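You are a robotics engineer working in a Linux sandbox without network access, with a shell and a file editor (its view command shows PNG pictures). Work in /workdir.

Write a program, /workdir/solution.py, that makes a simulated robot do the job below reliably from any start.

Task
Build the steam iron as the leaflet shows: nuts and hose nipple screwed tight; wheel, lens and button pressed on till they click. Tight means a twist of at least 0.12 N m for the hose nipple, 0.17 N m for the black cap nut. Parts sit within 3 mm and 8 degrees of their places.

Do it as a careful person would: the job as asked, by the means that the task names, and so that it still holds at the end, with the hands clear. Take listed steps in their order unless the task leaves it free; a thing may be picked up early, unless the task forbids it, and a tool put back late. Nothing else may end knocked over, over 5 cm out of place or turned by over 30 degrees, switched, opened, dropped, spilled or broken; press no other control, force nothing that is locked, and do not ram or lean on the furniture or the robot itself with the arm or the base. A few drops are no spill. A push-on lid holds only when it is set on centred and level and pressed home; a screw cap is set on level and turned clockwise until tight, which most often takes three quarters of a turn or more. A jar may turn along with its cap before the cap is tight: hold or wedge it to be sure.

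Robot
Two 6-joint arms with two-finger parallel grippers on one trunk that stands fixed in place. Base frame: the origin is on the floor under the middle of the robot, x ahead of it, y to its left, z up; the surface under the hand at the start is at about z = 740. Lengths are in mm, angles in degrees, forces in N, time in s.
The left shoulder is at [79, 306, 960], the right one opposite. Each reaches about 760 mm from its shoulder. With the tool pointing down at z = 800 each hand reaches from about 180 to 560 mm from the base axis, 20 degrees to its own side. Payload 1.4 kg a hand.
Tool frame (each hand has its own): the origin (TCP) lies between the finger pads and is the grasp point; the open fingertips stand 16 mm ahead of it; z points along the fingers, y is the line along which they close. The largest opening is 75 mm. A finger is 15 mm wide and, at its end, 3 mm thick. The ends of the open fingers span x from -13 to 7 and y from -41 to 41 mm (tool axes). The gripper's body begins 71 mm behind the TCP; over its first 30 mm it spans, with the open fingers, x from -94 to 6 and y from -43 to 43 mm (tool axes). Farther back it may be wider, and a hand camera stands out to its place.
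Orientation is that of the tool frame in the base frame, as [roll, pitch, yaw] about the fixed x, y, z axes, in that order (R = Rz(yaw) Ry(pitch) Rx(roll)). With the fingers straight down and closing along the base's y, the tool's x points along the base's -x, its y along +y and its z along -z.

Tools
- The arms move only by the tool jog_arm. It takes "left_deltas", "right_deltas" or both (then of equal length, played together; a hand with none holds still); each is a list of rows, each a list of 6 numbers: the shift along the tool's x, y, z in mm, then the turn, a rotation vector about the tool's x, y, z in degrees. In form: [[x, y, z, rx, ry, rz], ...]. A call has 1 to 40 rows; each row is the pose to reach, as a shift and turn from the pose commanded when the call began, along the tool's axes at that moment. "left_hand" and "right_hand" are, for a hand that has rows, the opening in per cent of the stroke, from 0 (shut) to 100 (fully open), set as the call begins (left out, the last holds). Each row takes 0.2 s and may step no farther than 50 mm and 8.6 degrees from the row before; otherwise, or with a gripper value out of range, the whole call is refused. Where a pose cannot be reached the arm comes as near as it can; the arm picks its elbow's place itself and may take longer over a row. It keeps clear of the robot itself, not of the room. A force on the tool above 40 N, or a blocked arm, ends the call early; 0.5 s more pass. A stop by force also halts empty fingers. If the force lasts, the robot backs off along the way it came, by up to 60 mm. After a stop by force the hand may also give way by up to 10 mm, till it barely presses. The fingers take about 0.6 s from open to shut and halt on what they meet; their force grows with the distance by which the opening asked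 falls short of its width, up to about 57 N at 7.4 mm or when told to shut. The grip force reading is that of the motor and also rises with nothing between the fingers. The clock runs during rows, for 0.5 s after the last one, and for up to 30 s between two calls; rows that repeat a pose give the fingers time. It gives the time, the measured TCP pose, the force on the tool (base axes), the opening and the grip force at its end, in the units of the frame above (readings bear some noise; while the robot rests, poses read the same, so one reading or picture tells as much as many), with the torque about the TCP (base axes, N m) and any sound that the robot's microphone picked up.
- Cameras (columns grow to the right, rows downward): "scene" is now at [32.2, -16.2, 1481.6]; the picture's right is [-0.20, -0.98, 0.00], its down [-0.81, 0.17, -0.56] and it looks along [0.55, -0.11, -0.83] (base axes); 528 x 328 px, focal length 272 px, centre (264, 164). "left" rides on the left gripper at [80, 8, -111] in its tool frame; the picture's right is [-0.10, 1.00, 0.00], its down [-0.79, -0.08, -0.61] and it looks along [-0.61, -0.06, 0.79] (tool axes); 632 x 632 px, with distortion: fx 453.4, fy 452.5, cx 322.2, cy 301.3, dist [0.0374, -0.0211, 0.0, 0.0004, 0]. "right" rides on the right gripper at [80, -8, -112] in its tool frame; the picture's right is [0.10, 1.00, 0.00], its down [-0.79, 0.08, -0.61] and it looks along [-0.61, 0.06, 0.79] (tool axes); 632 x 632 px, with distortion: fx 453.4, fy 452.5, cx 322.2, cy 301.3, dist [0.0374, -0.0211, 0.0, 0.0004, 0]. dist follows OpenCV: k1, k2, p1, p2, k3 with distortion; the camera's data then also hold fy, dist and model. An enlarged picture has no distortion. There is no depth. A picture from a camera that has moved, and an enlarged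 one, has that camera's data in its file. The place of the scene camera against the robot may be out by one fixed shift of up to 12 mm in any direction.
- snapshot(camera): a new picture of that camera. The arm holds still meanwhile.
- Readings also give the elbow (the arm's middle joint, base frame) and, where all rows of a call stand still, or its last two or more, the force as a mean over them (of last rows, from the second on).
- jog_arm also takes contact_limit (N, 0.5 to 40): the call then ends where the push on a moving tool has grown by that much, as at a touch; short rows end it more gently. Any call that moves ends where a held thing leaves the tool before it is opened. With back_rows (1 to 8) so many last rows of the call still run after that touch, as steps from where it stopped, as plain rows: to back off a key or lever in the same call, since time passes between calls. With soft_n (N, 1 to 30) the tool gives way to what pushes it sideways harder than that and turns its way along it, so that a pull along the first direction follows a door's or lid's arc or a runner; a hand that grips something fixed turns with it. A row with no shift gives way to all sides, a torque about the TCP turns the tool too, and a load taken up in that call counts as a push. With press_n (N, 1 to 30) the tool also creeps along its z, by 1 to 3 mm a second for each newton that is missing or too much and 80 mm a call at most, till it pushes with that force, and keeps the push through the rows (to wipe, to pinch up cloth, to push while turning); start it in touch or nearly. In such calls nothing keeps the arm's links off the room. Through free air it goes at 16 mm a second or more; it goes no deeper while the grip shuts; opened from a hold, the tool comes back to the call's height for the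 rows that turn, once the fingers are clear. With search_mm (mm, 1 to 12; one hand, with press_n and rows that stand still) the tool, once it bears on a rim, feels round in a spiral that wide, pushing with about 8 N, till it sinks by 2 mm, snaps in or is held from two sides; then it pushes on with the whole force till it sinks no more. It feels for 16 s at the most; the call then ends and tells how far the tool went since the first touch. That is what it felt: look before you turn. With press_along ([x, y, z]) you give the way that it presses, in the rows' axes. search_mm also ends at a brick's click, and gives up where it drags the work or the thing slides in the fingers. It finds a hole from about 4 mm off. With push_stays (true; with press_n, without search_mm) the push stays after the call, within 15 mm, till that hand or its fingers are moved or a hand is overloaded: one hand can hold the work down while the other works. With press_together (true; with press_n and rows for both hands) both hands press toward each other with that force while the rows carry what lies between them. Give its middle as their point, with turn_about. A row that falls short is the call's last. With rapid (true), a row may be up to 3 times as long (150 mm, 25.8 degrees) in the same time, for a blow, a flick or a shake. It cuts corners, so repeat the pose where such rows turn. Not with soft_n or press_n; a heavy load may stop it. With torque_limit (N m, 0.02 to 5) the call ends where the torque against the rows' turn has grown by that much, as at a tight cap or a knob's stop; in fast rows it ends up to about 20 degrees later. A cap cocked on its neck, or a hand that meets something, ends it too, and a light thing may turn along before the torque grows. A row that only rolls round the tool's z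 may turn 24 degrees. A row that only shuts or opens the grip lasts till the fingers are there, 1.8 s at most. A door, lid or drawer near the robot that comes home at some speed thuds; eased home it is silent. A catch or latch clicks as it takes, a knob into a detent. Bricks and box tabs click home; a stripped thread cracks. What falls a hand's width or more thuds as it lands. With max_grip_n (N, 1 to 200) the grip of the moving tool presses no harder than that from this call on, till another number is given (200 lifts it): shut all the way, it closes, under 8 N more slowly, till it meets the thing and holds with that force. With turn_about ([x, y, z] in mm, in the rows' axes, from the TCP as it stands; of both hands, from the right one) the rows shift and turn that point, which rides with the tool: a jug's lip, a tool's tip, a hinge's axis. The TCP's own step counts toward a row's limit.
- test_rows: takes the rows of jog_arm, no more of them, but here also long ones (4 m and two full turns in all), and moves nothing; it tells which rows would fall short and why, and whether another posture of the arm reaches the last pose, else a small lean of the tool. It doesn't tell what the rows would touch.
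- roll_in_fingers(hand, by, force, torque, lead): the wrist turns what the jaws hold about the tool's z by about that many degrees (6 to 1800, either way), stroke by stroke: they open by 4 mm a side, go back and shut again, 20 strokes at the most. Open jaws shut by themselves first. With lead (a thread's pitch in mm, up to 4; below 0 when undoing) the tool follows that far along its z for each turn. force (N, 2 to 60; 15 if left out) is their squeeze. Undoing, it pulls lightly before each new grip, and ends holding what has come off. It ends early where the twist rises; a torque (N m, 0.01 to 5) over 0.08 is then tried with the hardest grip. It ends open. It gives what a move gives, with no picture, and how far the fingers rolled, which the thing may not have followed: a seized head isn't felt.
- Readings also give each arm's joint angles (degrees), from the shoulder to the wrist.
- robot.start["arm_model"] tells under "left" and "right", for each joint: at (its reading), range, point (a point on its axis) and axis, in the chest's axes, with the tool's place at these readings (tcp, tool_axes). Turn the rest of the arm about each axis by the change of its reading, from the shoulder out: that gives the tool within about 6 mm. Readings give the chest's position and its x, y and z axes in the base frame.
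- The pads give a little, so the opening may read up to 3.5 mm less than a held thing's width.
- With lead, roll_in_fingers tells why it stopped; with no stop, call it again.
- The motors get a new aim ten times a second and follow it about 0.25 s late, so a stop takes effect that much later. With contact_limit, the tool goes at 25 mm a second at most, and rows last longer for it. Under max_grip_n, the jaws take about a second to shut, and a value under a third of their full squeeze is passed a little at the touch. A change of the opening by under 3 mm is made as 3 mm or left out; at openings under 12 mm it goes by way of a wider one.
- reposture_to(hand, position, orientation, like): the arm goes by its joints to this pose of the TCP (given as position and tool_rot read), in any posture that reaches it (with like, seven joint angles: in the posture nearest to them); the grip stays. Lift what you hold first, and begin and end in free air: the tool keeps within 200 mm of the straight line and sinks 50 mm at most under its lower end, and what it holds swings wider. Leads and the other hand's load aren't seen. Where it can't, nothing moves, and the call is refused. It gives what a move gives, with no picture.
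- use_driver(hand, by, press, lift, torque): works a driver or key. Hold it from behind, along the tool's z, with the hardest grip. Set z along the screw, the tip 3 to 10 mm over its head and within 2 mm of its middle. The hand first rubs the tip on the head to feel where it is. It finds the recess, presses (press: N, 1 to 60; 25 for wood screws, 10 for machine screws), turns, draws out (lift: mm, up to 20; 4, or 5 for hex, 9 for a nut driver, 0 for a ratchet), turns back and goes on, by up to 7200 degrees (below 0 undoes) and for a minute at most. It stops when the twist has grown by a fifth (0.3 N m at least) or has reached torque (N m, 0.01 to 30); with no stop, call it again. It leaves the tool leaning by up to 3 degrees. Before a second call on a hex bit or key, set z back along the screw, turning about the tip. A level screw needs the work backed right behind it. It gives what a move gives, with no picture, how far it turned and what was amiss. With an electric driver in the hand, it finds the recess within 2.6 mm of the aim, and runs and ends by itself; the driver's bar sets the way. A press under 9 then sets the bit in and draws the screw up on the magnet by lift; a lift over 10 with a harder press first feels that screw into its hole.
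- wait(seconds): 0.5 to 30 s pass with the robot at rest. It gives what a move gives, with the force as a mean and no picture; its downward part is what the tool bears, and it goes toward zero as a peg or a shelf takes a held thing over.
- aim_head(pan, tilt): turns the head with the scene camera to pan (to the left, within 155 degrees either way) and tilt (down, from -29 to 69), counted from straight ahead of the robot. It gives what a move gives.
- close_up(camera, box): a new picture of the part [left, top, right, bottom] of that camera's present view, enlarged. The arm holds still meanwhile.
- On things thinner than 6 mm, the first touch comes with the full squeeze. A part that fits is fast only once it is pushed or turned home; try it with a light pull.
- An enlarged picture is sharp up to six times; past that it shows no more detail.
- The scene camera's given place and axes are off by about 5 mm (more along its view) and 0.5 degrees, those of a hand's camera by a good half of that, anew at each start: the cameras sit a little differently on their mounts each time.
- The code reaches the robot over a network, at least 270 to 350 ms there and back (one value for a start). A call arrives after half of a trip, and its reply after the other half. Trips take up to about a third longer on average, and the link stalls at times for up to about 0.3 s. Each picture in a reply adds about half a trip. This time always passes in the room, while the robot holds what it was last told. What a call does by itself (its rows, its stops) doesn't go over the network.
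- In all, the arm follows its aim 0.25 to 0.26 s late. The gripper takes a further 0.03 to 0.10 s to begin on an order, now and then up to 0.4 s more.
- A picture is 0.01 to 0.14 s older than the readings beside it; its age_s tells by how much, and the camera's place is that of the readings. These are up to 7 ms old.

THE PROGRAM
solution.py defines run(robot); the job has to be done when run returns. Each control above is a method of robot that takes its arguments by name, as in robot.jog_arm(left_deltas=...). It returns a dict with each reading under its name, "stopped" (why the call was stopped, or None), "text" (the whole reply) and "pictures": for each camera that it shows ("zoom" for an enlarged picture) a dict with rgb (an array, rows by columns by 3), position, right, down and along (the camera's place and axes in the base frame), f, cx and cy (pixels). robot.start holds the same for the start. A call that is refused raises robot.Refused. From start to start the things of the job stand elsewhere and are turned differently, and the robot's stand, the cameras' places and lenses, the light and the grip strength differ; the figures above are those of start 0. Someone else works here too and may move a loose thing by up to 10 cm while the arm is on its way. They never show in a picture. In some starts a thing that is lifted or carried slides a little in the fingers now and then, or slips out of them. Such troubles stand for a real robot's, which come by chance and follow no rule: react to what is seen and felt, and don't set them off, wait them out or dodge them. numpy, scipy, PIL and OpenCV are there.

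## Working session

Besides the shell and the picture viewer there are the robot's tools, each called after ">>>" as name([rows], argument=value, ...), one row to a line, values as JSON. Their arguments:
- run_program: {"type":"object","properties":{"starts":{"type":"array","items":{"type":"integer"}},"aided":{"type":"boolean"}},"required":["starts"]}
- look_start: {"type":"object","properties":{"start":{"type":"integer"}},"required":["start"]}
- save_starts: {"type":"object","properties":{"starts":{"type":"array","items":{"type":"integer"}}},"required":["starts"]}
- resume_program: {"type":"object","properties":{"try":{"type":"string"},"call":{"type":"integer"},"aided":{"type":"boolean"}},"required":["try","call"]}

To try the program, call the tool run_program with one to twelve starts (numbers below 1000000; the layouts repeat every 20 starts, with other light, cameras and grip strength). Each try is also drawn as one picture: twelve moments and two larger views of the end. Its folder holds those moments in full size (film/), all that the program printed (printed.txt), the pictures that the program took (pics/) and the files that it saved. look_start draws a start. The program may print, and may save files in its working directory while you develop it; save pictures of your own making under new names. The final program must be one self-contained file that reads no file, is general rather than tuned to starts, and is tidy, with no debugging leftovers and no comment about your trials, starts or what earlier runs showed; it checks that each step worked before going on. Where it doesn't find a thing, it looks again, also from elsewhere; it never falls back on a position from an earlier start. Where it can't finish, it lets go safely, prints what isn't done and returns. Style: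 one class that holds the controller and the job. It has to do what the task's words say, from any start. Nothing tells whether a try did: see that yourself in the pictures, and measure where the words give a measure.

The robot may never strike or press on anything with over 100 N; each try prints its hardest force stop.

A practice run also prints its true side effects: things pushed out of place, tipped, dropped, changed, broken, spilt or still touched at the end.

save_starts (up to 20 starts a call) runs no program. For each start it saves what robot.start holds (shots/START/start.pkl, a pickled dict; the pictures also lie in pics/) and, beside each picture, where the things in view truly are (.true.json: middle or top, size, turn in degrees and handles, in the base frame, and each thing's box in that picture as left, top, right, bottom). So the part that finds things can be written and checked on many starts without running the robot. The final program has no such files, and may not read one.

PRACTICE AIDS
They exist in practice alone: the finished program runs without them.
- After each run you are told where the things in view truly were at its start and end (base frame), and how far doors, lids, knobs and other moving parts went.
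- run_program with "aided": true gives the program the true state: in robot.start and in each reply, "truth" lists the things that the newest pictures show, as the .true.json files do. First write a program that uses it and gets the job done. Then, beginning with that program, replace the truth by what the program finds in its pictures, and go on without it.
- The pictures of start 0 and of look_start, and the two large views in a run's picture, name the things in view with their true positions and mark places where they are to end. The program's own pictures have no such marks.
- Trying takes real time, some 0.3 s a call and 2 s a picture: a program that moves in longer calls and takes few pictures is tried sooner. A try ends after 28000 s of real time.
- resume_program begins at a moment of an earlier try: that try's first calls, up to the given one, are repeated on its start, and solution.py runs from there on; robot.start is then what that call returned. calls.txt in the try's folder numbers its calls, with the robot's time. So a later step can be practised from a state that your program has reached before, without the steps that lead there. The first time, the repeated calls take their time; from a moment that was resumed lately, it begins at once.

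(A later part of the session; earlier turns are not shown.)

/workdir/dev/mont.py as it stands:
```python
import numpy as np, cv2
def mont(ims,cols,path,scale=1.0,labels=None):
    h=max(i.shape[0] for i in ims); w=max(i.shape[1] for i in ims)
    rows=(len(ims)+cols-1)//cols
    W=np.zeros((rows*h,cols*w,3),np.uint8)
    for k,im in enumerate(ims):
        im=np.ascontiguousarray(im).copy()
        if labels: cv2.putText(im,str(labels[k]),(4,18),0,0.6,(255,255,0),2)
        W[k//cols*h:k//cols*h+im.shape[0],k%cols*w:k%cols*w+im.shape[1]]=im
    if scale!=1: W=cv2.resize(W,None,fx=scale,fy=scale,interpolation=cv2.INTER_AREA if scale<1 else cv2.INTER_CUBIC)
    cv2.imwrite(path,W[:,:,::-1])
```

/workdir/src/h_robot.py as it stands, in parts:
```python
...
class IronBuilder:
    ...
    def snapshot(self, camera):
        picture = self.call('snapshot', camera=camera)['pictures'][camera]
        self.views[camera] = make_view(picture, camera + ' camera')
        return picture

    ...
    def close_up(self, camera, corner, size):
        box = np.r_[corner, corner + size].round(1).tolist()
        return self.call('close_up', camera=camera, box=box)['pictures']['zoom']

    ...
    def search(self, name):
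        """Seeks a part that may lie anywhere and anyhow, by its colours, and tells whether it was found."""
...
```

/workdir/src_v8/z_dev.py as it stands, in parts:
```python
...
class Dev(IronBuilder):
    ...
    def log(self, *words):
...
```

```bash
cd /workdir && grep -v "survey \|load moved" runs/028_start131/log.txt | cut -c1-175 | sed -n 20,215p
```

```text
  64.8 c28    drive left 3 left deg [0.0, -2.3, -0.27, 0.03, -1.36, 0.0] mm [ 7.17  0.35 19.  ] F [12.5, -9.1, -8.3] w 5.20 q [-37, 53, 61, 71, 3, 77]
  66.4 c29    drive left 3 left deg [0.0, -2.35, -0.32, 0.03, -1.16, 0.28] mm [ 7.21 -0.39 19.42] F [12.6, -9.1, -9.5] w 5.20 q [-37, 53, 61, 71, 3, 78]
  68.1 c30    drive left 3 left deg [0.0, -2.53, -0.02, 0.0, -1.07, 0.13] mm [ 6.29 -0.25 19.54] F [11.1, -8.7, -9.4] w 5.20 q [-37, 53, 61, 71, 3, 79]
  75.5 c31    drive left 32 left deg [0.26, -1.68, -1.29, 3.83, 1.24, -0.0] mm [-7.92  2.94 21.52] F [14.8, -14.2, -7.4] w 5.20 q [-43, 67, 35, 81, 1, -45]
  77.4 c32    drive left 4 left deg [0.25, 0.23, 1.17, 1.29, 0.88, 0.03] mm [-9.41  6.52 -4.85] F [12.7, -14.0, -1.0] w 5.20 q [-43, 64, 41, 75, 1, -45]
  78.6 c33    drive left 1 left deg [0.0, -0.21, 0.3, -0.03, 0.0, 0.0] mm [0.5  0.95 0.57] F [-3.6, 2.9, -1.3] w 5.20 q [-43, 64, 41, 75, 1, -45]
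  82.7 c35    drive left 9 left deg [0.12, -0.87, -0.7, -0.39, 0.01, 0.07] mm [ 3.51 -3.65  9.34] F [1.7, -3.1, -1.7] w 29.10 q [-43, 58, 33, 86, 1, -45]
  82.7 c36   look 3 0.5s [0.71] left hand moved [-2.16  0.71 -2.72  0.49 -0.07  0.24] sole0:0.71/456 cove0:0.66/146 hand0:0.74/124 ther0:0.56/55 post0:0.79/49 post0:0.79/46
  90.0 c37    drive left 25 left deg [0.3, 2.0, 1.21, -1.18, -0.06, 0.23] mm [ -3.43   2.14 -26.25] F [4.0, -1.5, 2.7] w 29.10 q [-5, 65, 34, 47, 2, -1]
  90.0 c38   look 4 0.0s [0.62] left hand moved [-2.42 -1.34  4.28 -0.1  -0.21 -0.04] ther0:0.62/84
  90.0 c38 stop inf 
  90.0 c38 stop 13.65 left 5 [510. 510.]
  99.6 c39    drive left 17 left deg [0.02, 0.36, -0.04, -0.42, 0.4, 0.06] mm [ 0.66  0.47 -2.27] F [1.0, 0.8, 3.1] w 26.30 q [-6, 56, 70, 23, -3, -8]
  99.6 c40   look 5 0.2s [0.71] left hand moved [-8.63 -0.21 -0.79  0.48 -1.94 -0.  ] elem0:0.71/412 ther0:0.62/69
 102.3 c41    drive left 4 left deg [0.33, 0.48, -1.09, 0.77, 0.09, 0.26] mm [1.77 1.52 0.69] F [-14.9, 0.4, 0.3] w 26.30 q [-6, 61, 61, 28, -1, -8]
 104.4 c42    drive left 5 left deg [0.0, 0.0, 0.05, -0.55, 0.16, 0.02] mm [1.48 0.31 0.28] F [-4.8, 0.4, 0.9] w 26.30 q [-6, 61, 61, 28, -2, -8]
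 106.2 c43    drive left 4 left deg [0.18, -0.12, 0.55, -0.77, -0.17, -0.1] mm [ 0.09  0.73 -0.82] F [-0.1, -1.1, 3.1] w 26.30 q [-5, 63, 61, 27, -1, -8]
 108.2 c44    drive left 5 left deg [0.0, 0.0, 0.02, 0.06, -0.14, -0.03] mm [-0.85  0.64 -0.44] F [-5.8, 0.6, -0.8] w 26.30 q [-5, 63, 61, 27, -2, -8]
 117.2 c46    drive left 32 left deg [0.14, 0.46, -0.25, 0.48, 0.17, -0.01] mm [-1.58 -1.43 -1.73] F [1.6, -0.4, 1.8] w 15.10 q [30, 55, 65, 70, 37, 99]
 117.2 c47   look 6 0.9s [0.71] left hand moved [ 5.82  0.41  3.28 -1.21 -0.68  0.72] sole0:0.60/131 plat0:0.78/35 elem0:0.71/431 ther0:0.57/54 whee0:0.67/36 nut 0:0.64/36 nut
 120.8 c48    drive left 5 left deg [0.0, 0.02, -0.27, 0.0, -0.07, 0.16] mm [1.1  1.46 0.7 ] F [3.3, 1.2, 0.1] w 15.10 q [30, 55, 67, 70, 36, 100]
 123.4 c49    drive left 8 left deg [0.16, -0.14, 1.39, -1.25, -0.07, 0.32] mm [-3.08  1.08 -4.05] F [2.6, 4.3, 5.2] w 15.10 q [29, 56, 71, 62, 35, 99]
 124.6 c50    drive left 1 left deg [0.0, -0.08, 0.18, -0.19, 0.0, 0.0] mm [-0.    0.88 -0.01] F [-2.2, -1.5, -0.3] w 15.10 q [29, 56, 71, 62, 35, 99]
 127.7 c52    drive left 4 left deg [0.0, -0.6, 0.34, -0.27, 0.0, 0.0] mm [0.82 0.79 2.64] F [-0.8, -0.5, -4.1] w 27.00 q [29, 54, 69, 67, 35, 99]
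 127.7 c53   look 7 1.0s [0.68] left hand moved [-0.62 -2.2  -1.46 -0.08 -0.16  0.08] sole0:0.64/46 cove0:0.69/22 plat0:0.77/117 elem0:0.68/370 ther0:0.55/57 nut 0:0.62/34 nut
 137.2 c54    drive left 34 left deg [0.22, -0.42, 0.11, 0.1, 0.3, 0.22] mm [-0.7   1.97  2.5 ] F [0.7, 2.6, 3.1] w 74.60 q [25, 31, 124, -16, 5, 2]
 137.2 c55   look 8 0.1s [0.69] left hand moved [-2.27 -4.19  0.37 -0.77 -0.98  0.13] elem0:0.69/261
 139.4 c56    drive left 3 left deg [0.09, 0.01, -0.26, 0.42, 0.09, 0.1] mm [ 0.75 -0.44  0.58] F [-5.9, -4.8, 1.7] w 74.60 q [25, 32, 123, -16, 5, 2]
 141.5 c57    drive left 5 left deg [0.09, 0.01, 0.18, -0.52, 0.09, 0.1] mm [-0.34  1.02  0.08] F [-2.9, -1.8, 3.9] w 74.60 q [25, 36, 123, -19, 5, 2]
 143.2 c58 rake [795.32 230.55 739.99] [-77.65   7.33   0.  ] 2 [(2, 36, 9), (4, 21, 8), (6, 14, 7), (8, 14, 6), (10, 14, 5)] 6
 150.4 c59    drive left 29 left deg [0.61, 3.13, 0.03, 0.35, 0.38, 0.32] mm [ -7.15   8.26 -34.96] F [5.0, -0.3, 0.9] w 65.50 q [-5, 68, 32, 39, 2, -1]
 152.1 c60    drive left 3 left deg [0.04, 0.65, 1.01, 0.14, 0.01, 0.05] mm [ -5.77   2.67 -14.01] F [1.6, 0.3, 1.9] w 65.50 q [-5, 71, 31, 38, 1, -2]
 153.7 c61    drive left 3 left deg [0.0, 0.41, 1.9, -0.35, 0.0, -0.05] mm [ -6.01   2.24 -15.57] F [-1.1, 0.5, 1.2] w 65.50 q [-5, 72, 29, 39, 1, -2]
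 155.7 c62    drive left 5 left deg [0.03, 1.43, -2.14, 1.03, 0.0, 0.03] mm [ 0.59  2.35 -4.1 ] F [-8.6, 1.1, 0.1] w 65.50 q [-5, 72, 31, 39, 1, -3]
 155.7 c65   look 9 0.3s [0.63 0.75] left hand moved [-2.09 -0.45  0.18  0.18  0.43 -0.23] elem0:0.65/240 ther0:0.50/63 elem1:0.63/408 ther1:0.63/105 elem2:0.75/67
 159.7 c66    drive left 5 left deg [0.0, -1.01, 4.23, -1.77, 0.2, -0.14] mm [ -6.89   1.55 -12.98] F [0.4, -0.1, 2.9] w 65.50 q [-5, 76, 27, 35, 1, -3]
 161.8 c67    drive left 5 left deg [0.0, -2.6, 4.03, -1.75, 0.0, -0.06] mm [-0.67  2.    6.46] F [2.3, -0.2, -0.8] w 65.50 q [-5, 79, 23, 38, 1, -2]
 164.0 c68    drive left 5 left deg [0.01, -1.17, 1.42, -0.78, 0.0, 0.14] mm [1.4  2.32 5.31] F [-0.2, -0.7, -4.1] w 65.50 q [-5, 78, 25, 39, 1, -2]
 166.0 c69    drive left 5 left deg [0.0, 0.18, 1.94, -1.49, 0.0, 0.04] mm [ -2.37   1.9  -11.71] F [-6.8, -0.1, 1.3] w 65.50 q [-5, 77, 25, 38, 1, -2]
 168.1 c70    drive left 5 left deg [0.0, 0.24, -0.17, -0.13, 0.0, 0.0] mm [ 0.31  1.79 -1.64] F [-0.8, 0.2, -3.3] w 65.50 q [-5, 76, 28, 36, 1, -2]
 168.1 c73   look 10 0.3s [0.69 0.79] left hand moved [-2.34  0.35 -1.28 -0.12  0.13 -0.02] elem0:0.63/236 ther0:0.65/42 elem1:0.63/405 ther1:0.69/70 elem2:0.79/48
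 173.6 c74    drive left 13 left deg [0.29, 2.86, -0.52, 4.96, 0.01, 0.14] mm [-26.86   3.42 -34.01] F [-9.7, -0.4, 3.2] w 65.50 q [-4, 79, 27, 39, 3, 0]
 175.9 c75    drive left 5 left deg [0.0, -0.01, -0.88, 0.69, 0.02, 0.01] mm [0.44 0.36 4.09] F [3.5, 1.0, -4.3] w 65.50 q [-4, 77, 28, 36, 2, -1]
 177.9 c76    drive left 5 left deg [0.0, -1.49, 3.24, -1.15, 0.0, -0.24] mm [-3.27  0.68 -1.96] F [5.6, 0.1, -3.9] w 65.50 q [-4, 78, 24, 37, 2, -1]
 179.9 c77    drive left 5 left deg [0.0, 0.96, -1.65, 0.66, 0.0, 0.07] mm [ 0.89  0.65 -1.54] F [-8.6, 0.2, -3.7] w 65.50 q [-4, 75, 28, 36, 2, -1]
 182.0 c78    drive left 5 left deg [0.0, 0.2, 0.4, -0.02, 0.0, 0.21] mm [-2.34  0.69 -4.84] F [-10.2, 1.0, 1.1] w 65.50 q [-4, 77, 28, 36, 2, -1]
 184.0 c79    drive left 5 left deg [0.0, 0.84, -2.48, 1.2, 0.0, 0.12] mm [2.35 0.11 3.99] F [1.1, -0.8, -4.4] w 65.50 q [-4, 76, 30, 35, 2, -1]
 188.1 c80    drive left 15 left deg [0.18, 1.18, 4.16, 1.86, 0.05, 0.05] mm [-30.53   2.31 -39.67] F [-5.3, -1.1, 6.6] w 65.50 q [-4, 84, 22, 39, 3, 0]
 190.5 c81    drive left 5 left deg [0.0, -1.68, 4.16, -1.74, 0.13, 0.14] mm [-5.02  0.7  -5.21] F [10.7, -0.6, -3.3] w 65.50 q [-4, 84, 22, 38, 3, -1]
 192.1 c82    drive left 3 left deg [0.0, 0.05, -1.27, 0.44, 0.0, 0.22] mm [3.28 1.16 6.26] F [-1.1, 0.7, -4.5] w 65.50 q [-4, 81, 29, 35, 3, 0]
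 194.1 c83    drive left 5 left deg [0.0, -0.05, -1.34, 0.55, 0.0, -0.04] mm [3.33 0.71 7.78] F [3.0, -1.3, -5.4] w 65.50 q [-4, 79, 30, 31, 3, 1]
 196.2 c84    drive left 5 left deg [0.0, -0.24, 0.49, 0.6, 0.0, -0.04] mm [-3.6   1.36 -1.99] F [10.3, 0.2, -3.0] w 65.50 q [-4, 80, 27, 30, 3, 0]
 198.2 c85    drive left 5 left deg [0.0, -2.55, 4.75, -1.98, 0.0, 0.16] mm [-2.5   1.71  1.85] F [1.4, 0.3, 0.4] w 65.50 q [-4, 83, 23, 35, 3, 0]
 202.4 c86    drive left 15 left deg [0.18, 4.65, 0.94, 2.05, 0.55, -0.24] mm [-31.17   0.98 -56.68] F [-9.8, 0.3, 12.4] w 65.50 q [-4, 83, 25, 36, 3, 0]
 207.0 c87    drive left 16 left deg [0.23, -0.09, 0.35, 1.04, -0.07, -0.07] mm [-5.99  1.41 -2.83] F [15.7, -2.5, -2.9] w 65.50 q [-4, 62, 58, 30, 3, 0]
 208.7 c88    drive left 3 left deg [0.21, 0.22, 0.2, 0.09, -0.08, -0.07] mm [-1.6   0.76 -3.12] F [-17.9, 0.7, 0.3] w 65.50 q [-4, 65, 51, 35, 3, 0]
 211.5 c89    drive left 9 left deg [0.2, -1.21, 1.24, -0.48, -0.08, -0.07] mm [-0.42  0.22  5.15] F [-1.6, -0.2, -5.6] w 65.50 q [-4, 64, 42, 46, 3, 0]
 211.5 c92   look 11 0.3s [0.7] left hand moved [ 1.06  1.16 -1.12 -0.14 -1.07  0.77] elem0:0.46/238 elem1:0.39/401 ther1:0.70/15 elem2:0.70/103 ther2:0.31/22
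 224.5 c93    drive left 27 left deg [0.16, 0.38, -0.58, 0.81, 0.46, -0.03] mm [-1.46  0.44 -1.64] F [0.6, -1.7, 1.6] w 65.50 q [-45, 63, 57, 41, -37, -58]
 224.5 c94   look 12 0.2s [0.51] left hand moved [ 0.05  0.68 -1.38  0.56  0.44 -0.4 ] cove0:0.64/104 elem0:0.51/233 ther0:0.62/51
 224.5 c94   look 13 0.1s [0.51] left hand moved [ 0.21  0.75 -1.46  0.55  0.43 -0.4 ] cove0:0.65/104 elem0:0.51/233 ther0:0.60/51
 224.5 c94   look 14 0.2s [0.5] left hand moved [ 0.06  0.69 -1.4   0.56  0.44 -0.4 ] cove0:0.64/108 elem0:0.50/208 ther0:0.61/51
 228.2 c95    drive left 8 left deg [0.24, 0.34, 0.36, -0.36, 0.4, -0.25] mm [ 0.39  3.29 -4.87] F [0.0, 0.3, 3.7] w 65.50 q [-46, 65, 59, 35, -38, -59]
 229.4 c96    drive left 1 left deg [0.0, -0.09, 0.28, -0.06, 0.01, 0.03] mm [ 0.01  1.07 -0.4 ] F [0.0, -1.6, -1.3] w 65.50 q [-46, 66, 59, 35, -38, -59]
 232.5 c98    drive left 4 left deg [0.0, -0.47, 0.61, -0.52, 0.0, -0.0] mm [0.64 0.13 1.31] F [-0.3, 0.8, -4.3] w 74.90 q [-46, 62, 57, 41, -38, -59]
 232.5 c99   look 15 0.2s [0.66] left hand moved [ 0.29  1.6  -1.46  0.12 -0.1   0.04] cove0:0.61/100 elem0:0.66/287 ther0:0.66/31
 239.6 c100    drive left 25 left deg [0.18, 1.44, -0.41, -0.77, -0.13, -0.04] mm [  1.56   0.48 -11.37] F [-3.2, -1.4, -1.1] w 30.20 q [-5, 66, 34, 48, 3, -2]
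 239.6 c101   look 16 0.1s [0.55] left hand moved [0.08 0.42 1.13 0.21 0.05 0.05] ther0:0.55/95
 239.6 c101   look 17 0.0s [0.56] left hand moved [-0.05  0.07  1.3   0.2   0.05  0.  ] ther0:0.56/95
 239.6 c101 stop inf 
 247.0 c102    drive left 26 left deg [0.38, -0.0, 0.82, -0.38, -0.15, 0.17] mm [ 1.36  6.56 -3.46] F [-0.1, 0.2, 3.4] w 74.90 q [-46, 64, 56, 41, -36, -58]
 247.0 c103   look 18 0.2s [0.65] left hand moved [ 0.55  0.1  -2.01  0.31  0.   -0.11] cove0:0.58/119 elem0:0.65/266 ther0:0.69/22
 249.4 c104    drive left 3 left deg [0.36, 0.13, 0.02, 0.06, 0.03, 0.2] mm [-0.09  2.04 -1.49] F [-4.7, 3.5, 1.4] w 74.90 q [-45, 64, 56, 40, -37, -58]
 251.4 c105    drive left 5 left deg [0.0, 0.31, -0.24, 0.07, -0.5, -0.2] mm [ 0.44  0.77 -0.91] F [-1.8, 1.8, 2.5] w 74.90 q [-45, 64, 56, 40, -37, -58]
 253.5 c106    drive left 5 left deg [0.11, -0.11, 0.22, 0.03, 0.09, -0.01] mm [-1.11  0.16  0.26] F [-0.6, -1.6, 3.6] w 74.90 q [-45, 67, 56, 37, -37, -58]
 255.2 c107 rake [751.38 232.89 740.04] [-77.64   7.54   0.  ] 10 [(2, 68, 17), (4, 64, 12), (6, 59, 9), (8, 53, 6), (10, 46, 5)] 14
 257.9 c108    text jog_arm stopped in row 7 (left hand): the held thing left the tool; the commanded pose is now the measured one
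 259.0 c109    drive left 28 left deg [40.65, 6.32, -3.69, -9.34, 39.42, 56.54] mm [141.66 299.86 -47.61] F [1.9, -1.5, -0.7] w 0.00 q [-45, 60, 37, 58, -37, -58]
 259.0 c109 SETBACK 0 the left arm was stopped: stopped in row 7 (left hand): the held thing left the tool; the commanded pose is now the measured one 
 260.2 c110    drive left 1 left deg [0.0, -0.08, 0.24, -0.1, 0.0, 0.03] mm [-1.04 -1.2  -0.24] F [1.7, -1.5, 0.2] w 0.00 q [-45, 61, 37, 58, -37, -58]
 268.4 c112    drive left 27 left deg [-0.05, 0.93, -0.37, -0.16, 0.03, 0.25] mm [ 1.6   2.36 -3.48] F [4.1, 8.0, 2.4] w 8.10 q [72, 17, 92, 75, 2, -7]
 282.6 c121    drive left 27 left deg [0.36, 0.32, -0.9, 0.69, -0.08, -0.24] mm [0.31 6.01 1.31] F [-0.8, 0.3, 2.9] w 29.90 q [-5, 69, 32, 48, 3, -1]
 282.6 c122   look 19 0.1s [0.52] left hand moved [-1.25 -0.1   2.15 -0.31  0.22 -0.01] ther0:0.52/96
 282.6 c122   look 20 0.0s [0.55] left hand moved [-0.38 -0.03  2.26 -0.19  0.07 -0.  ] ther0:0.55/96
 282.6 c122 stop inf 
 289.6 c123    drive left 24 left deg [-0.11, 0.86, -0.44, 0.1, -0.17, -0.04] mm [ 1.22  1.63 -2.69] F [3.8, 6.8, 1.1] w 29.90 q [72, 16, 93, 73, 2, -7]
 296.4 c124    drive right 29 left deg [0.09, 0.2, 1.16, -0.75, 0.07, -0.37] mm [-1.87 -2.21 -6.91] F [-2.1, -1.4, 1.3] w 74.90 q [30, 51, 55, 60, 2, 11]
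 296.4 c127 examine element 0 ['0.85:0F', '0.81:0', '0.81:0', '0.81:0', '0.81:0', '0.81:0', '0.81:0', '0.79:0', '0.78:0'] [[  0.    -0.     1.  ]
 [545.03 -27.58 740.09]]
 296.4 c127    truly []
 296.4 c130   look 21 0.9s [0.81] right hand moved [-18.38   4.17   0.46   2.15  -0.95  -2.49] cove0:0.73/220 hand0:0.79/67 elem0:0.81/294 elem1:0.79/428 sole2:0.79/102 cove2:
 314.9 c131    drive right 26 left deg [0.25, -0.33, 0.69, -1.02, 0.36, 0.13] mm [ 1.45 -1.35 -1.87] F [3.8, -7.4, 2.2] w 74.90 q [-73, 17, 92, 74, 1, 1]
 322.9 c132    drive left 34 left deg [0.38, 0.26, -0.17, 0.69, 0.05, 0.1] mm [ 1.12  5.99 -2.03] F [0.3, -0.7, 3.2] w 74.90 q [-46, 64, 57, 41, -38, -60]
 322.9 c133   look 22 0.2s [0.65] left hand moved [ 1.35  1.93 -2.18  0.24 -0.01 -0.05] cove0:0.56/114 elem0:0.65/267 ther0:0.65/13
 325.3 c134    drive left 3 left deg [0.3, -0.3, 0.7, -0.35, 0.34, 0.16] mm [-0.32  1.13 -0.51] F [-9.3, 10.2, 1.4] w 74.90 q [-46, 65, 55, 42, -37, -60]
 327.4 c135    drive left 5 left deg [0.0, -0.22, -0.09, 0.0, -0.04, 0.12] mm [1.44 0.09 2.75] F [-4.4, 6.0, 1.8] w 74.90 q [-46, 65, 55, 42, -38, -59]
 329.4 c136    drive left 5 left deg [0.12, 0.13, 0.18, -0.17, -0.12, 0.11] mm [-0.66  0.77 -1.36] F [-1.8, 0.7, 2.7] w 74.90 q [-46, 67, 56, 39, -37, -60]
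 331.4 c137    drive left 5 left deg [0.0, -0.22, 0.58, 0.13, -0.41, -0.09] mm [-1.47  3.24 -0.63] F [-4.3, 3.8, 2.0] w 74.90 q [-46, 67, 55, 39, -37, -60]
 333.5 c138    drive left 5 left deg [0.0, 0.0, 0.02, -0.33, -0.18, -0.0] mm [ 1.29 -0.64  0.15] F [-1.4, 2.7, -1.6] w 74.90 q [-46, 67, 55, 40, -37, -60]
 335.2 c139 rake [749.73 231.85 739.99] [-77.62   7.67   0.  ] 10 [(2, 69, 17), (4, 65, 12), (6, 60, 7), (8, 54, 6), (10, 47, 5)] 10
 342.5 c140    drive left 28 left deg [0.09, 1.04, 0.68, -0.58, -0.18, -0.07] mm [ -2.43   0.04 -13.98] F [2.7, -1.9, -0.4] w 65.50 q [-5, 64, 35, 48, 3, -1]
 344.6 c141    drive left 5 left deg [0.0, 0.59, 0.1, 0.38, 0.2, 0.09] mm [-3.46 -0.08 -7.11] F [-4.7, 0.2, 0.6] w 65.50 q [-5, 65, 35, 48, 2, -2]
 346.6 c142    drive left 5 left deg [0.0, 0.3, 0.67, 0.59, -0.1, 0.01] mm [-5.04  1.48 -7.58] F [-6.1, 0.2, 0.2] w 65.50 q [-5, 66, 35, 48, 2, -2]
 348.6 c143    drive left 5 left deg [0.0, -0.12, 0.4, 0.07, 0.22, 0.0] mm [-1.28 -0.31 -0.98] F [-5.3, 0.8, -2.9] w 65.50 q [-5, 66, 34, 49, 2, -2]
 348.6 c146   look 23 0.4s [0.5  0.78] left hand moved [-2.07 -0.22  2.19  0.2   0.68  0.12] elem0:0.63/246 ther0:0.43/66 elem1:0.63/416 ther1:0.50/111 elem2:0.78/95 ther2:0.5
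 348.6 c146   look 24 0.2s [0.49 0.77] left hand moved [-2.03 -0.23  2.11  0.21  0.68  0.12] elem0:0.63/246 ther0:0.43/66 elem1:0.63/417 ther1:0.49/111 elem2:0.77/95 ther2:0.5
 348.6 c146   look 25 0.3s [0.49 0.77] left hand moved [-1.4  -0.14  2.27  0.22  0.67  0.14] elem0:0.63/246 ther0:0.42/66 elem1:0.63/415 ther1:0.49/111 elem2:0.77/95 ther2:0.5
 353.3 c147    drive left 5 left deg [0.0, 0.13, 0.49, -0.06, 0.4, 0.02] mm [-2.46 -0.42 -4.1 ] F [-6.0, 1.4, 0.9] w 65.50 q [-5, 69, 34, 46, 1, -2]
 355.3 c148    drive left 5 left deg [0.0, 0.41, 0.15, 0.2, -0.24, -0.11] mm [-1.85  1.06 -5.13] F [-6.5, -0.1, 0.3] w 65.50 q [-5, 69, 34, 46, 2, -1]
 357.4 c149    drive left 5 left deg [0.0, 0.17, 0.83, 0.04, 0.15, 0.0] mm [-3.49 -0.28 -6.36] F [-10.3, 1.0, -0.2] w 65.50 q [-5, 69, 33, 47, 1, -1]
 359.4 c150    drive left 5 left deg [0.0, -0.05, 0.24, 0.27, -0.38, 0.0] mm [-1.44  1.08 -1.08] F [-4.2, -0.2, -2.8] w 65.50 q [-5, 69, 33, 47, 2, -1]
 361.5 c151    drive left 5 left deg [0.0, -0.28, 0.61, -0.06, 0.36, 0.0] mm [-1.2  -0.82 -0.35] F [-4.8, 1.1, -2.7] w 65.50 q [-5, 70, 32, 48, 1, -1]
 361.5 c154   look 26 0.4s [0.66 0.76] left hand moved [ 0.47 -0.03 -1.38 -0.17  0.03 -0.06] elem0:0.61/243 ther0:0.65/37 elem1:0.63/416 ther1:0.66/61 elem2:0.76/84 ther2:0.63
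 365.4 c155    drive left 3 left deg [0.01, -0.36, 0.85, -0.06, -0.02, 0.0] mm [-2.58  1.57 -1.56] F [17.3, -0.6, -0.3] w 65.50 q [-5, 67, 37, 43, 1, -1]
 367.4 c156    drive left 5 left deg [0.0, -0.47, 1.0, 0.15, 0.0, -0.07] mm [-3.09  1.14 -1.08] F [3.8, -0.2, -2.1] w 65.50 q [-5, 68, 36, 44, 1, -2]
 369.5 c157    drive left 5 left deg [0.0, 0.29, -0.64, 1.14, 0.0, 0.06] mm [-2.87  1.08 -1.23] F [8.4, -1.2, -1.1] w 65.50 q [-5, 67, 37, 43, 1, -2]
 371.6 c158    drive left 5 left deg [0.0, -0.46, 0.94, -0.01, 0.0, 0.0] mm [-2.34  0.47 -0.63] F [-1.1, 0.4, -1.1] w 65.50 q [-5, 68, 36, 45, 1, -2]
 373.7 c159    drive left 5 left deg [0.0, 0.0, 0.0, 0.47, 0.0, 0.0] mm [-2.25  0.37 -1.03] F [2.1, -0.2, -1.3] w 65.50 q [-5, 68, 36, 44, 1, -2]
 375.7 c160    drive left 5 left deg [0.0, 0.15, -0.37, 0.98, 0.0, 0.0] mm [-3.05  0.63 -1.05] F [2.6, -0.7, -1.1] w 65.50 q [-5, 68, 37, 44, 1, -2]
 378.0 c161    drive left 6 left deg [0.01, 0.67, -0.31, 0.75, -0.02, -0.03] mm [-3.67  1.3  -6.52] F [0.1, -0.7, 2.1] w 65.50 q [-5, 67, 44, 36, 1, -1]
 380.0 c162    drive left 5 left deg [0.0, 0.27, 0.5, -0.21, 0.0, 0.22] mm [-1.74  1.39 -5.14] F [-11.2, 0.7, 0.0] w 65.50 q [-5, 68, 43, 37, 1, -2]
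 382.1 c163    drive left 5 left deg [0.0, 0.3, 0.04, -0.04, 0.0, 0.04] mm [-0.51 -0.14 -2.92] F [-8.7, 0.3, 0.3] w 65.50 q [-5, 68, 43, 37, 1, -2]
 384.1 c164    drive left 5 left deg [0.0, 0.15, -0.25, 0.48, 0.0, 0.0] mm [-0.7   0.78 -0.82] F [1.7, -0.1, -1.8] w 65.50 q [-5, 68, 43, 37, 1, -2]
 386.4 c165    drive left 6 left deg [0.01, 0.32, 0.21, -0.05, -0.02, 0.04] mm [-1.9   0.81 -4.07] F [1.9, -0.4, 2.9] w 65.50 q [-5, 69, 45, 34, 1, -1]
 391.3 c166    drive left 19 left deg [0.07, -0.55, 0.46, 0.2, 0.0, 0.05] mm [-2.15  1.36  1.82] F [11.4, 0.0, -3.4] w 65.50 q [-5, 48, 84, 18, 1, -1]
 393.1 c167    drive left 4 left deg [0.06, 0.03, -0.1, -0.02, -0.0, 0.03] mm [0.98 0.84 0.55] F [-12.3, 1.1, 0.3] w 65.50 q [-5, 50, 80, 20, 1, -1]
 396.0 c168    drive left 9 left deg [0.06, -0.72, 0.33, -0.45, -0.0, 0.03] mm [1.9  1.11 4.89] F [0.2, 0.9, -6.0] w 65.50 q [-5, 46, 75, 30, 1, -1]
 396.0 c171   look 27 0.4s [0.67] left hand moved [ 1.31 -0.27  0.79 -0.1   0.03  0.23] elem0:0.65/245 ther0:0.67/32 elem1:0.64/417 ther1:0.65/54 elem2:0.78/95 ther2:0.56/21
 409.7 c172    drive left 27 left deg [0.08, 0.47, 0.22, -0.09, 0.42, 0.01] mm [-3.06 -0.3  -5.71] F [0.0, -1.2, 2.8] w 65.50 q [-46, 64, 53, 45, -39, -61]
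 409.7 c173   look 28 0.2s [0.67] left hand moved [-0.34  0.63 -1.33  0.22  0.06 -0.13] cove0:0.65/89 elem0:0.67/244 ther0:0.56/58
 413.3 c174    drive left 9 left deg [0.03, 0.28, 0.39, -1.02, 0.57, 0.33] mm [ 0.84  0.24 -3.91] F [-2.3, 3.4, 4.8] w 65.50 q [-46, 68, 54, 42, -39, -62]
 414.5 c175    drive left 1 left deg [0.0, 0.01, -0.02, 0.01, 0.0, 0.0] mm [ 0.75  1.51 -0.22] F [4.5, -4.7, -1.1] w 65.50 q [-46, 68, 54, 42, -39, -62]
 417.4 c177    drive left 4 left deg [0.0, -0.27, -0.16, 0.16, -0.06, -0.09] mm [1.54 0.   3.04] F [-1.2, 1.8, -3.8] w 74.90 q [-46, 65, 51, 47, -39, -62]
 417.4 c178   look 29 0.3s [0.65] left hand moved [-0.35 -0.03 -1.33  0.14 -0.01  0.1 ] cove0:0.68/68 elem0:0.65/294 ther0:0.56/58
 417.4 c178 way element 0 4.20 right 0 0
 425.5 c179    drive left 31 left deg [-0.5, 0.49, 0.0, 1.04, -0.16, -0.36] mm [ 1.42 -5.51 -1.38] F [3.7, 7.3, 2.1] w 74.90 q [72, 17, 92, 73, 2, -7]
 432.8 c180    drive right 31 left deg [0.16, 0.46, -0.06, -0.43, 0.0, -0.36] mm [ 0.29  0.31 -3.19] F [-1.2, -1.1, 2.0] w 27.00 q [22, 61, 49, 72, 1, 90]
 432.8 c181   look 30 0.6s [0.82] right hand moved [ 0.19 -0.13  0.57 -0.45 -0.25 -0.61] sole0:0.80/142 cove0:0.73/97 elem0:0.82/398 post0:0.82/55 post0:0.82/66 wash0:0.66/32
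 436.2 c182    drive right 6 left deg [0.0, 0.39, -0.1, -0.45, -0.1, -0.35] mm [ 1.47 -1.08 -2.54] F [-4.7, -2.7, 2.4] w 27.00 q [22, 64, 52, 67, 0, 89]
 436.2 c183   look 31 0.5s [0.81] right hand moved [ 0.29  0.05 -0.04 -0.02  0.02 -0.03] cove0:0.77/38 elem0:0.81/412 post0:0.82/40 post0:0.85/63 wash0:0.72/12
 439.0 c184    drive right 3 left deg [0.08, 0.21, 0.33, -0.53, -0.11, -0.2] mm [-0.67  0.44 -2.77] F [-3.6, -1.3, 3.1] w 27.00 q [22, 64, 52, 66, 0, 89]
 440.9 c185    drive right 4 left deg [0.08, 0.16, 0.82, -0.67, -0.11, -0.2] mm [-2.43 -0.39 -4.38] F [-0.7, 0.3, 3.3] w 27.00 q [22, 65, 52, 64, 0, 89]
 442.9 c186    drive right 5 left deg [0.0, 0.38, 0.0, 0.01, -0.14, -0.34] mm [-1.52 -0.8  -2.79] F [-7.2, -2.5, 1.0] w 27.00 q [22, 65, 52, 64, 0, 89]
 444.9 c187    drive right 5 left deg [0.0, 0.4, -0.01, 0.0, 0.06, -0.55] mm [-1.02 -2.09 -3.03] F [-6.4, -2.1, 2.3] w 27.00 q [22, 65, 52, 64, 0, 89]
 447.0 c188    drive right 5 left deg [0.0, 0.27, 0.17, -0.1, 0.0, -0.04] mm [-0.98 -0.32 -2.85] F [-7.4, -2.5, 2.1] w 27.00 q [22, 66, 52, 64, 0, 89]
 449.0 c189    drive right 5 left deg [0.0, -0.27, 0.88, -0.26, 0.0, -0.07] mm [-2.38 -0.33 -1.32] F [-4.8, -2.5, 1.4] w 27.00 q [22, 66, 51, 64, 0, 89]
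 450.7 c190    drive right 3 left deg [0.0, 0.0, 0.44, -0.84, 0.0, 0.0] mm [ 1.4   0.61 -2.08] F [-7.5, -3.0, -0.8] w 27.00 q [22, 66, 51, 66, 0, 89]
 457.8 c192    drive right 23 left deg [0.22, -0.2, 1.1, -0.65, 0.11, -0.17] mm [-1.61 -0.61 -3.14] F [9.7, 4.8, 1.6] w 15.30 q [29, 44, 54, 83, 0, 28]
 457.8 c193   look 32 0.5s [0.82 0.8 ] right hand moved [ 0.    0.29 -0.3   0.18 -0.09  0.  ] sole0:0.82/248 cove0:0.77/329 hand0:0.81/132 elem0:0.80/392 ther0:0.60/65 post0:0
 460.8 c194    drive right 4 left deg [0.19, -0.18, 0.36, 0.37, 0.3, -0.1] mm [-1.94 -1.8   0.19] F [-11.2, -7.7, -4.8] w 15.30 q [30, 45, 53, 84, 1, 29]
 462.4 c195    drive right 3 left deg [0.0, 0.03, 0.0, -0.04, 0.0, -0.03] mm [ 0.58  0.23 -0.42] F [-3.7, -3.4, -3.8] w 15.30 q [30, 45, 53, 85, 1, 29]
 466.0 c196    drive right 13 left deg [-0.01, 0.28, -0.35, 0.28, -0.1, -0.21] mm [ 0.35 -0.85 -0.04] F [0.6, -0.1, 1.8] w 15.30 q [30, 49, 76, 56, 2, 29]
 466.0 c199   look 33 0.8s [0.83 0.85] right hand moved [-0.13  0.    0.3   0.09 -0.25 -0.13] sole0:0.75/326 cove0:0.79/113 hand0:0.79/116 elem0:0.80/381 post0:0.84/80 sole1:0
 466.0 c199 hover element 1.59 [[-0.6, 2.9, 17.6], [-0.6, 2.7, 16.4]] [0. 0.]
 470.6 c200    drive right 5 left deg [0.0, -0.16, 0.0, 0.18, 0.02, 0.0] mm [-0.34 -0.57  1.53] F [-5.3, -2.9, 1.2] w 15.30 q [30, 50, 76, 56, 1, 29]
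 472.6 c201    drive right 5 left deg [0.0, 0.0, 0.03, 0.0, 0.0, -0.12] mm [-0.39  0.2  -0.09] F [0.0, 0.1, -2.1] w 15.30 q [30, 50, 76, 56, 1, 28]
 474.6 c202    drive right 5 left deg [0.0, 0.0, -0.0, 0.0, 0.0, 0.02] mm [-0.21  0.24  0.03] F [0.0, 0.4, -1.2] w 15.30 q [30, 50, 76, 56, 1, 28]
 474.6 c205   look 34 0.8s [0.83 0.83] right hand moved [-0.12 -0.01  0.11  0.03  0.03  0.04] sole0:0.73/339 cove0:0.79/115 hand0:0.79/114 elem0:0.80/382 post0:0.85/82 sole1:0
 474.6 c205 hover element 0.80 [[-1.2, 1.4, 15.7], [-1.3, 2.2, 14.0]] [0. 0.]
 479.1 c206    drive right 5 left deg [0.0, 0.0, -0.03, 0.04, 0.0, 0.01] mm [-0.12 -0.49  0.12] F [5.3, 2.7, -1.7] w 15.30 q [30, 50, 76, 56, 1, 29]
 479.1 c209   look 35 0.8s [0.84 0.86] right hand moved [-0.07  0.08  0.11  0.01  0.02  0.04] sole0:0.73/338 cove0:0.79/112 hand0:0.79/114 elem0:0.80/382 post0:0.84/82 sole1:0
 479.1 c209 hover element 0.58 [[-1.5, 1.8, 15.8], [-1.6, 2.2, 14.1]] [0. 0.]
 483.9 c210    drive right 6 left deg [0.24, 0.5, 0.02, -0.7, 0.62, 0.13] mm [ 1.48 -0.31 -3.8 ] F [0.7, -1.8, 5.0] w 15.30 q [30, 51, 77, 54, 2, 29]
 485.1 c211    drive right 1 left deg [0.0, 0.03, -0.1, 0.03, 0.0, 0.0] mm [-0.3   0.57  0.11] F [0.0, -0.4, -1.9] w 15.30 q [30, 51, 77, 54, 2, 29]
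 485.1 c214   look 36 0.9s [0.84 0.8 ] right hand moved [ 0.21  0.    0.21  0.18 -0.2   0.02] sole0:0.78/444 cove0:0.82/68 hand0:0.76/106 elem0:0.78/332 post0:0.85/86 sole1:0.
 485.1 c214 entered element 5.18 [[0.6, -0.9, 3.8], [0.6, -1.1, 2.7]] False
 485.1 c214 seated element 3.82 False
 488.8 c215    drive right 1 left deg [0.0, -0.02, 0.08, 0.0, 0.0, 0.0] mm [-1.06  0.37 -0.06] F [-2.0, -0.3, -1.5] w 15.30 q [30, 51, 77, 54, 2, 29]
 492.7 c217    drive right 8 left deg [0.08, -0.17, 0.84, -0.17, 0.0, 0.1] mm [-2.81  0.4  -2.47] F [-1.0, -0.4, -3.9] w 23.40 q [30, 44, 56, 81, 2, 29]
 492.7 c220   look 37 0.9s [0.82 0.81] right hand moved [-0.13  0.01  0.14 -0.25  0.46 -0.19] sole0:0.81/338 cove0:0.77/295 hand0:0.84/133 ther0:0.60/36 post0:0.82/50 post0:0.
 492.7 c220 check element 0 0.71 [0.59 0.2 ] False
 492.7 c220 Traceback (most recent call last):
  File "solution.py", line 2613, in run
    job.drop_test() if DROPS else job.build()
                                  ~~~~~~~~~^^
  File "solution.py", line 2408, in build
    self.begin()  #dev
    ~~~~~~~~~~^^
  File "solution.py", line 2604, in begin
    raise ZeroDivisionError('stop')
ZeroDivisionError: stop
```

```bash
cd /workdir && cat > solution.py <<'EOF'
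import numpy as np
def run(robot):
    print(robot.start['text'])
    p = robot.snapshot(camera='right')
    robot.close_up(camera='right', box=[200, 150, 440, 390])
    q = robot.snapshot(camera='scene')['pictures']['scene']
    d = np.array([500, -60, 750]) - q['position']
    u, v = q['cx'] + q['f'] * (d @ q['right']) / (d @ q['along']), q['cy'] + q['f'] * (d @ q['down']) / (d @ q['along'])
    robot.close_up(camera='scene', box=[u - 44, v - 27, u + 44, v + 27])
    for k in range(4):
        r = robot.jog_arm(right_deltas=[[0, 0, 3, 0, 0, 0]] * 3)
        print(r['right_position'], r['right_ft_force'], r['right_joint angles'])
EOF
```

```text
(no output)
```

>>> resume_program(try="024_start131", call=191)

```text
start 131: the program ran to its end; ended at 441 s after 8 calls; force stops 0; side effects: none; picture: runs/029_start131/film.png
truly, at the start (base frame, mm): soleplate middle [498.0, 19.0, 811.0], turned 154.0 degrees; heating element middle [610.0, 309.0, 755.0], turned -88.0 degrees; pressure plate middle [518.0, 317.0, 748.0], turned -88.0 degrees; thermal fuse middle [533.0, 200.0, 754.0], turned -88.0 degrees; steel cover middle [582.0, -232.0, 771.0], turned 89.0 degrees; cork handle middle [500.0, -222.0, 758.0], turned -90.0 degrees; handle post middle [421.0, -166.0, 766.0], turned -90.0 degrees; washer middle [407.0, -291.0, 753.0], turned -90.0 degrees; handle post middle [420.0, -226.0, 766.0], turned -90.0 degrees; washer middle [407.0, -343.0, 753.0], turned -90.0 degrees; black cap nut middle [393.0, 286.0, 753.0], turned 92.0 degrees; black cap nut middle [395.0, 211.0, 753.0], turned 92.0 degrees; thermostat wheel middle [463.0, 193.0, 751.0], turned 92.0 degrees; yellow lamp lens middle [452.0, 258.0, 750.0], turned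 92.0 degrees; hose nipple middle [495.0, -343.0, 758.0], turned 90.0 degrees; red steam button middle [450.0, 313.0, 750.0], turned 92.0 degrees
truly, at the end (base frame, mm): soleplate middle [378.0, 8.0, 811.0], turned -92.0 degrees; heating element middle [557.0, -24.0, 751.0], turned -158.0 degrees; pressure plate middle [516.0, 317.0, 748.0], turned -89.0 degrees; thermostat middle [527.0, 449.0, 763.0], turned 128.0 degrees; steel cover middle [582.0, -232.0, 771.0], turned 89.0 degrees; cork handle middle [500.0, -222.0, 758.0], turned -90.0 degrees; handle post middle [421.0, -166.0, 766.0], turned -90.0 degrees; handle post middle [420.0, -226.0, 766.0], turned -90.0 degrees; black cap nut middle [391.0, 287.0, 753.0], turned 91.0 degrees; black cap nut middle [393.0, 212.0, 753.0], turned 91.0 degrees; thermostat wheel middle [461.0, 194.0, 751.0], turned 91.0 degrees; iron cover tray middle [525.0, -251.0, 748.0], turned -90.0 degrees; iron leaflet middle [818.0, -26.0, 873.0], turned -89.0 degrees; iron element tray middle [509.0, 275.0, 748.0], turned -89.0 degrees
clock: 433.3
left_position: [159.8, 586.2, 966.5]
left_tool_rot: [-178.9, -0.7, -100.6]
left_ft_force: [0.1, -0.8, -0.9]
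left_ft_torque: [0.06, -0.05, -0.07]
left_gripper_width: 16.6
left_gripper_force: 0.0
left_joint angles: [-72.5, 16.9, 0.0, 88.3, 75.3, 88.8, 6.9]
left_elbow: [89.0, 392.0, 1213.2]
right_position: [507.4, -68.4, 775.1]
right_tool_rot: [-178.7, -0.3, 114.7]
right_ft_force: [-8.7, -3.4, 2.1]
right_ft_torque: [0.06, -0.06, -0.06]
right_gripper_width: 27.3
right_gripper_force: 0.1
right_joint angles: [22.3, 66.5, 0.0, 48.8, 66.0, 89.8, 87.6]
right_elbow: [302.0, -201.2, 1065.0]
right joints allow a turn about the tool's z of: [30.0, -30.0]
chest position: [-0.0, 0.0, 960.0]
chest axes: [[1.0, 0.0, 0.0], [0.0, 1.0, 0.0], [0.0, 0.0, 1.0]]
head pan, tilt: [0.0, 58.0]
[506.7, -68.8, 772.5] [-9.9, -3.5, 2.5] [22.3, 66.8, 0.0, 48.8, 66.0, 89.8, 87.5]
[505.3, -68.9, 769.1] [-8.9, -3.1, 1.9] [22.3, 67.2, 0.0, 48.8, 66.0, 89.8, 87.5]
[503.8, -69.1, 765.1] [-8.9, -3.7, 1.5] [22.4, 67.7, 0.0, 48.7, 66.0, 89.8, 87.5]
[503.7, -69.2, 764.8] [-5.8, -2.3, 2.1] [22.4, 67.7, 0.0, 48.8, 65.9, 89.8, 87.5]
```

```bash
cd /workdir && ls runs/029_start131/pics | grep png | tail -5; python3 - <<'EOF'
import sys,glob,cv2,numpy as np; sys.path.insert(0,'/workdir/dev')
from mont import mont
fs=sorted(glob.glob('/workdir/runs/029_start131/pics/*.png'))[-4:]
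mont([cv2.imread(f)[...,::-1] for f in fs],4,'/tmp/a.png',0.75)
EOF
```

```text
228_right.png
229_zoom.png
230_scene.png
231_zoom.png
```

View /tmp/a.png

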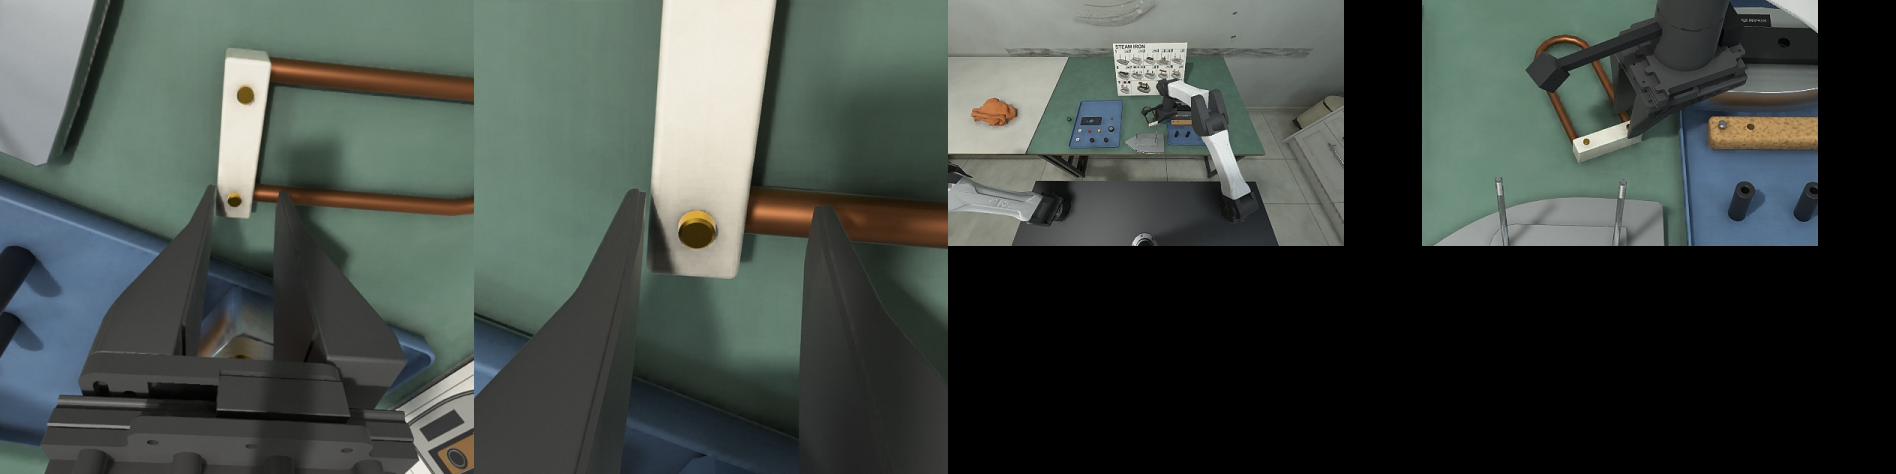

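```bash
cd /workdir && python3 - <<'EOF'
import re,glob,numpy as np
seqs=[]
for f in glob.glob('runs/02[1238]_start*/log.txt'):
    cur=[]
    for l in open(f):
        m=re.search(r'drive (\w+) (\d+) left deg \[([^\]]*)\].* q \[([^\]]*)\]',l)
        if m and m[2] in '35':
            r=np.array(m[3].split(','),float); q=np.array(m[4].split(','),float)
            if q[2]>42 and np.abs(r).max()<1.2: cur.append(r); continue
        if len(cur)>1: seqs.append(np.array(cur))
        cur=[]
print(len(seqs))
for j in range(6):
    a=np.array([(s[k,j],s[k+1,j]) for s in seqs for k in range(len(s)-1) if abs(s[k,j])>0.005 and abs(s[k+1,j])>0.005])
    b=np.array([(s[k,j],s[k+1,j],s[k+2,j]) for s in seqs for k in range(len(s)-2) if (np.abs(s[k:k+3,j])>0.005).all() and s[k,j]*s[k+1,j]>0])
    big=a[np.abs(a[:,0])>0.3]
    print(j,len(a),'sd %.2f'%a.std(),'slope %.2f'%(a[:,0]@a[:,1]/(a[:,0]@a[:,0])),'big',len(big),'%.2f'%(big[:,0]@big[:,1]/(big[:,0]@big[:,0]+1e-9)),'two same:',len(b),'%.2f'%(b[:,:2].mean(1)@b[:,2]/(b[:,:2].mean(1)**2).sum()))
EOF
```

```text
533
0 50 sd 0.13 slope 0.22 big 4 0.25 two same: 3 0.15
1 778 sd 0.29 slope 0.17 big 276 0.17 two same: 235 0.35
2 648 sd 0.21 slope 0.06 big 75 0.09 two same: 124 0.01
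3 509 sd 0.28 slope 0.22 big 190 0.22 two same: 126 0.24
4 426 sd 0.20 slope 0.20 big 72 0.22 two same: 106 0.39
5 669 sd 0.19 slope 0.12 big 60 0.04 two same: 171 0.07
```

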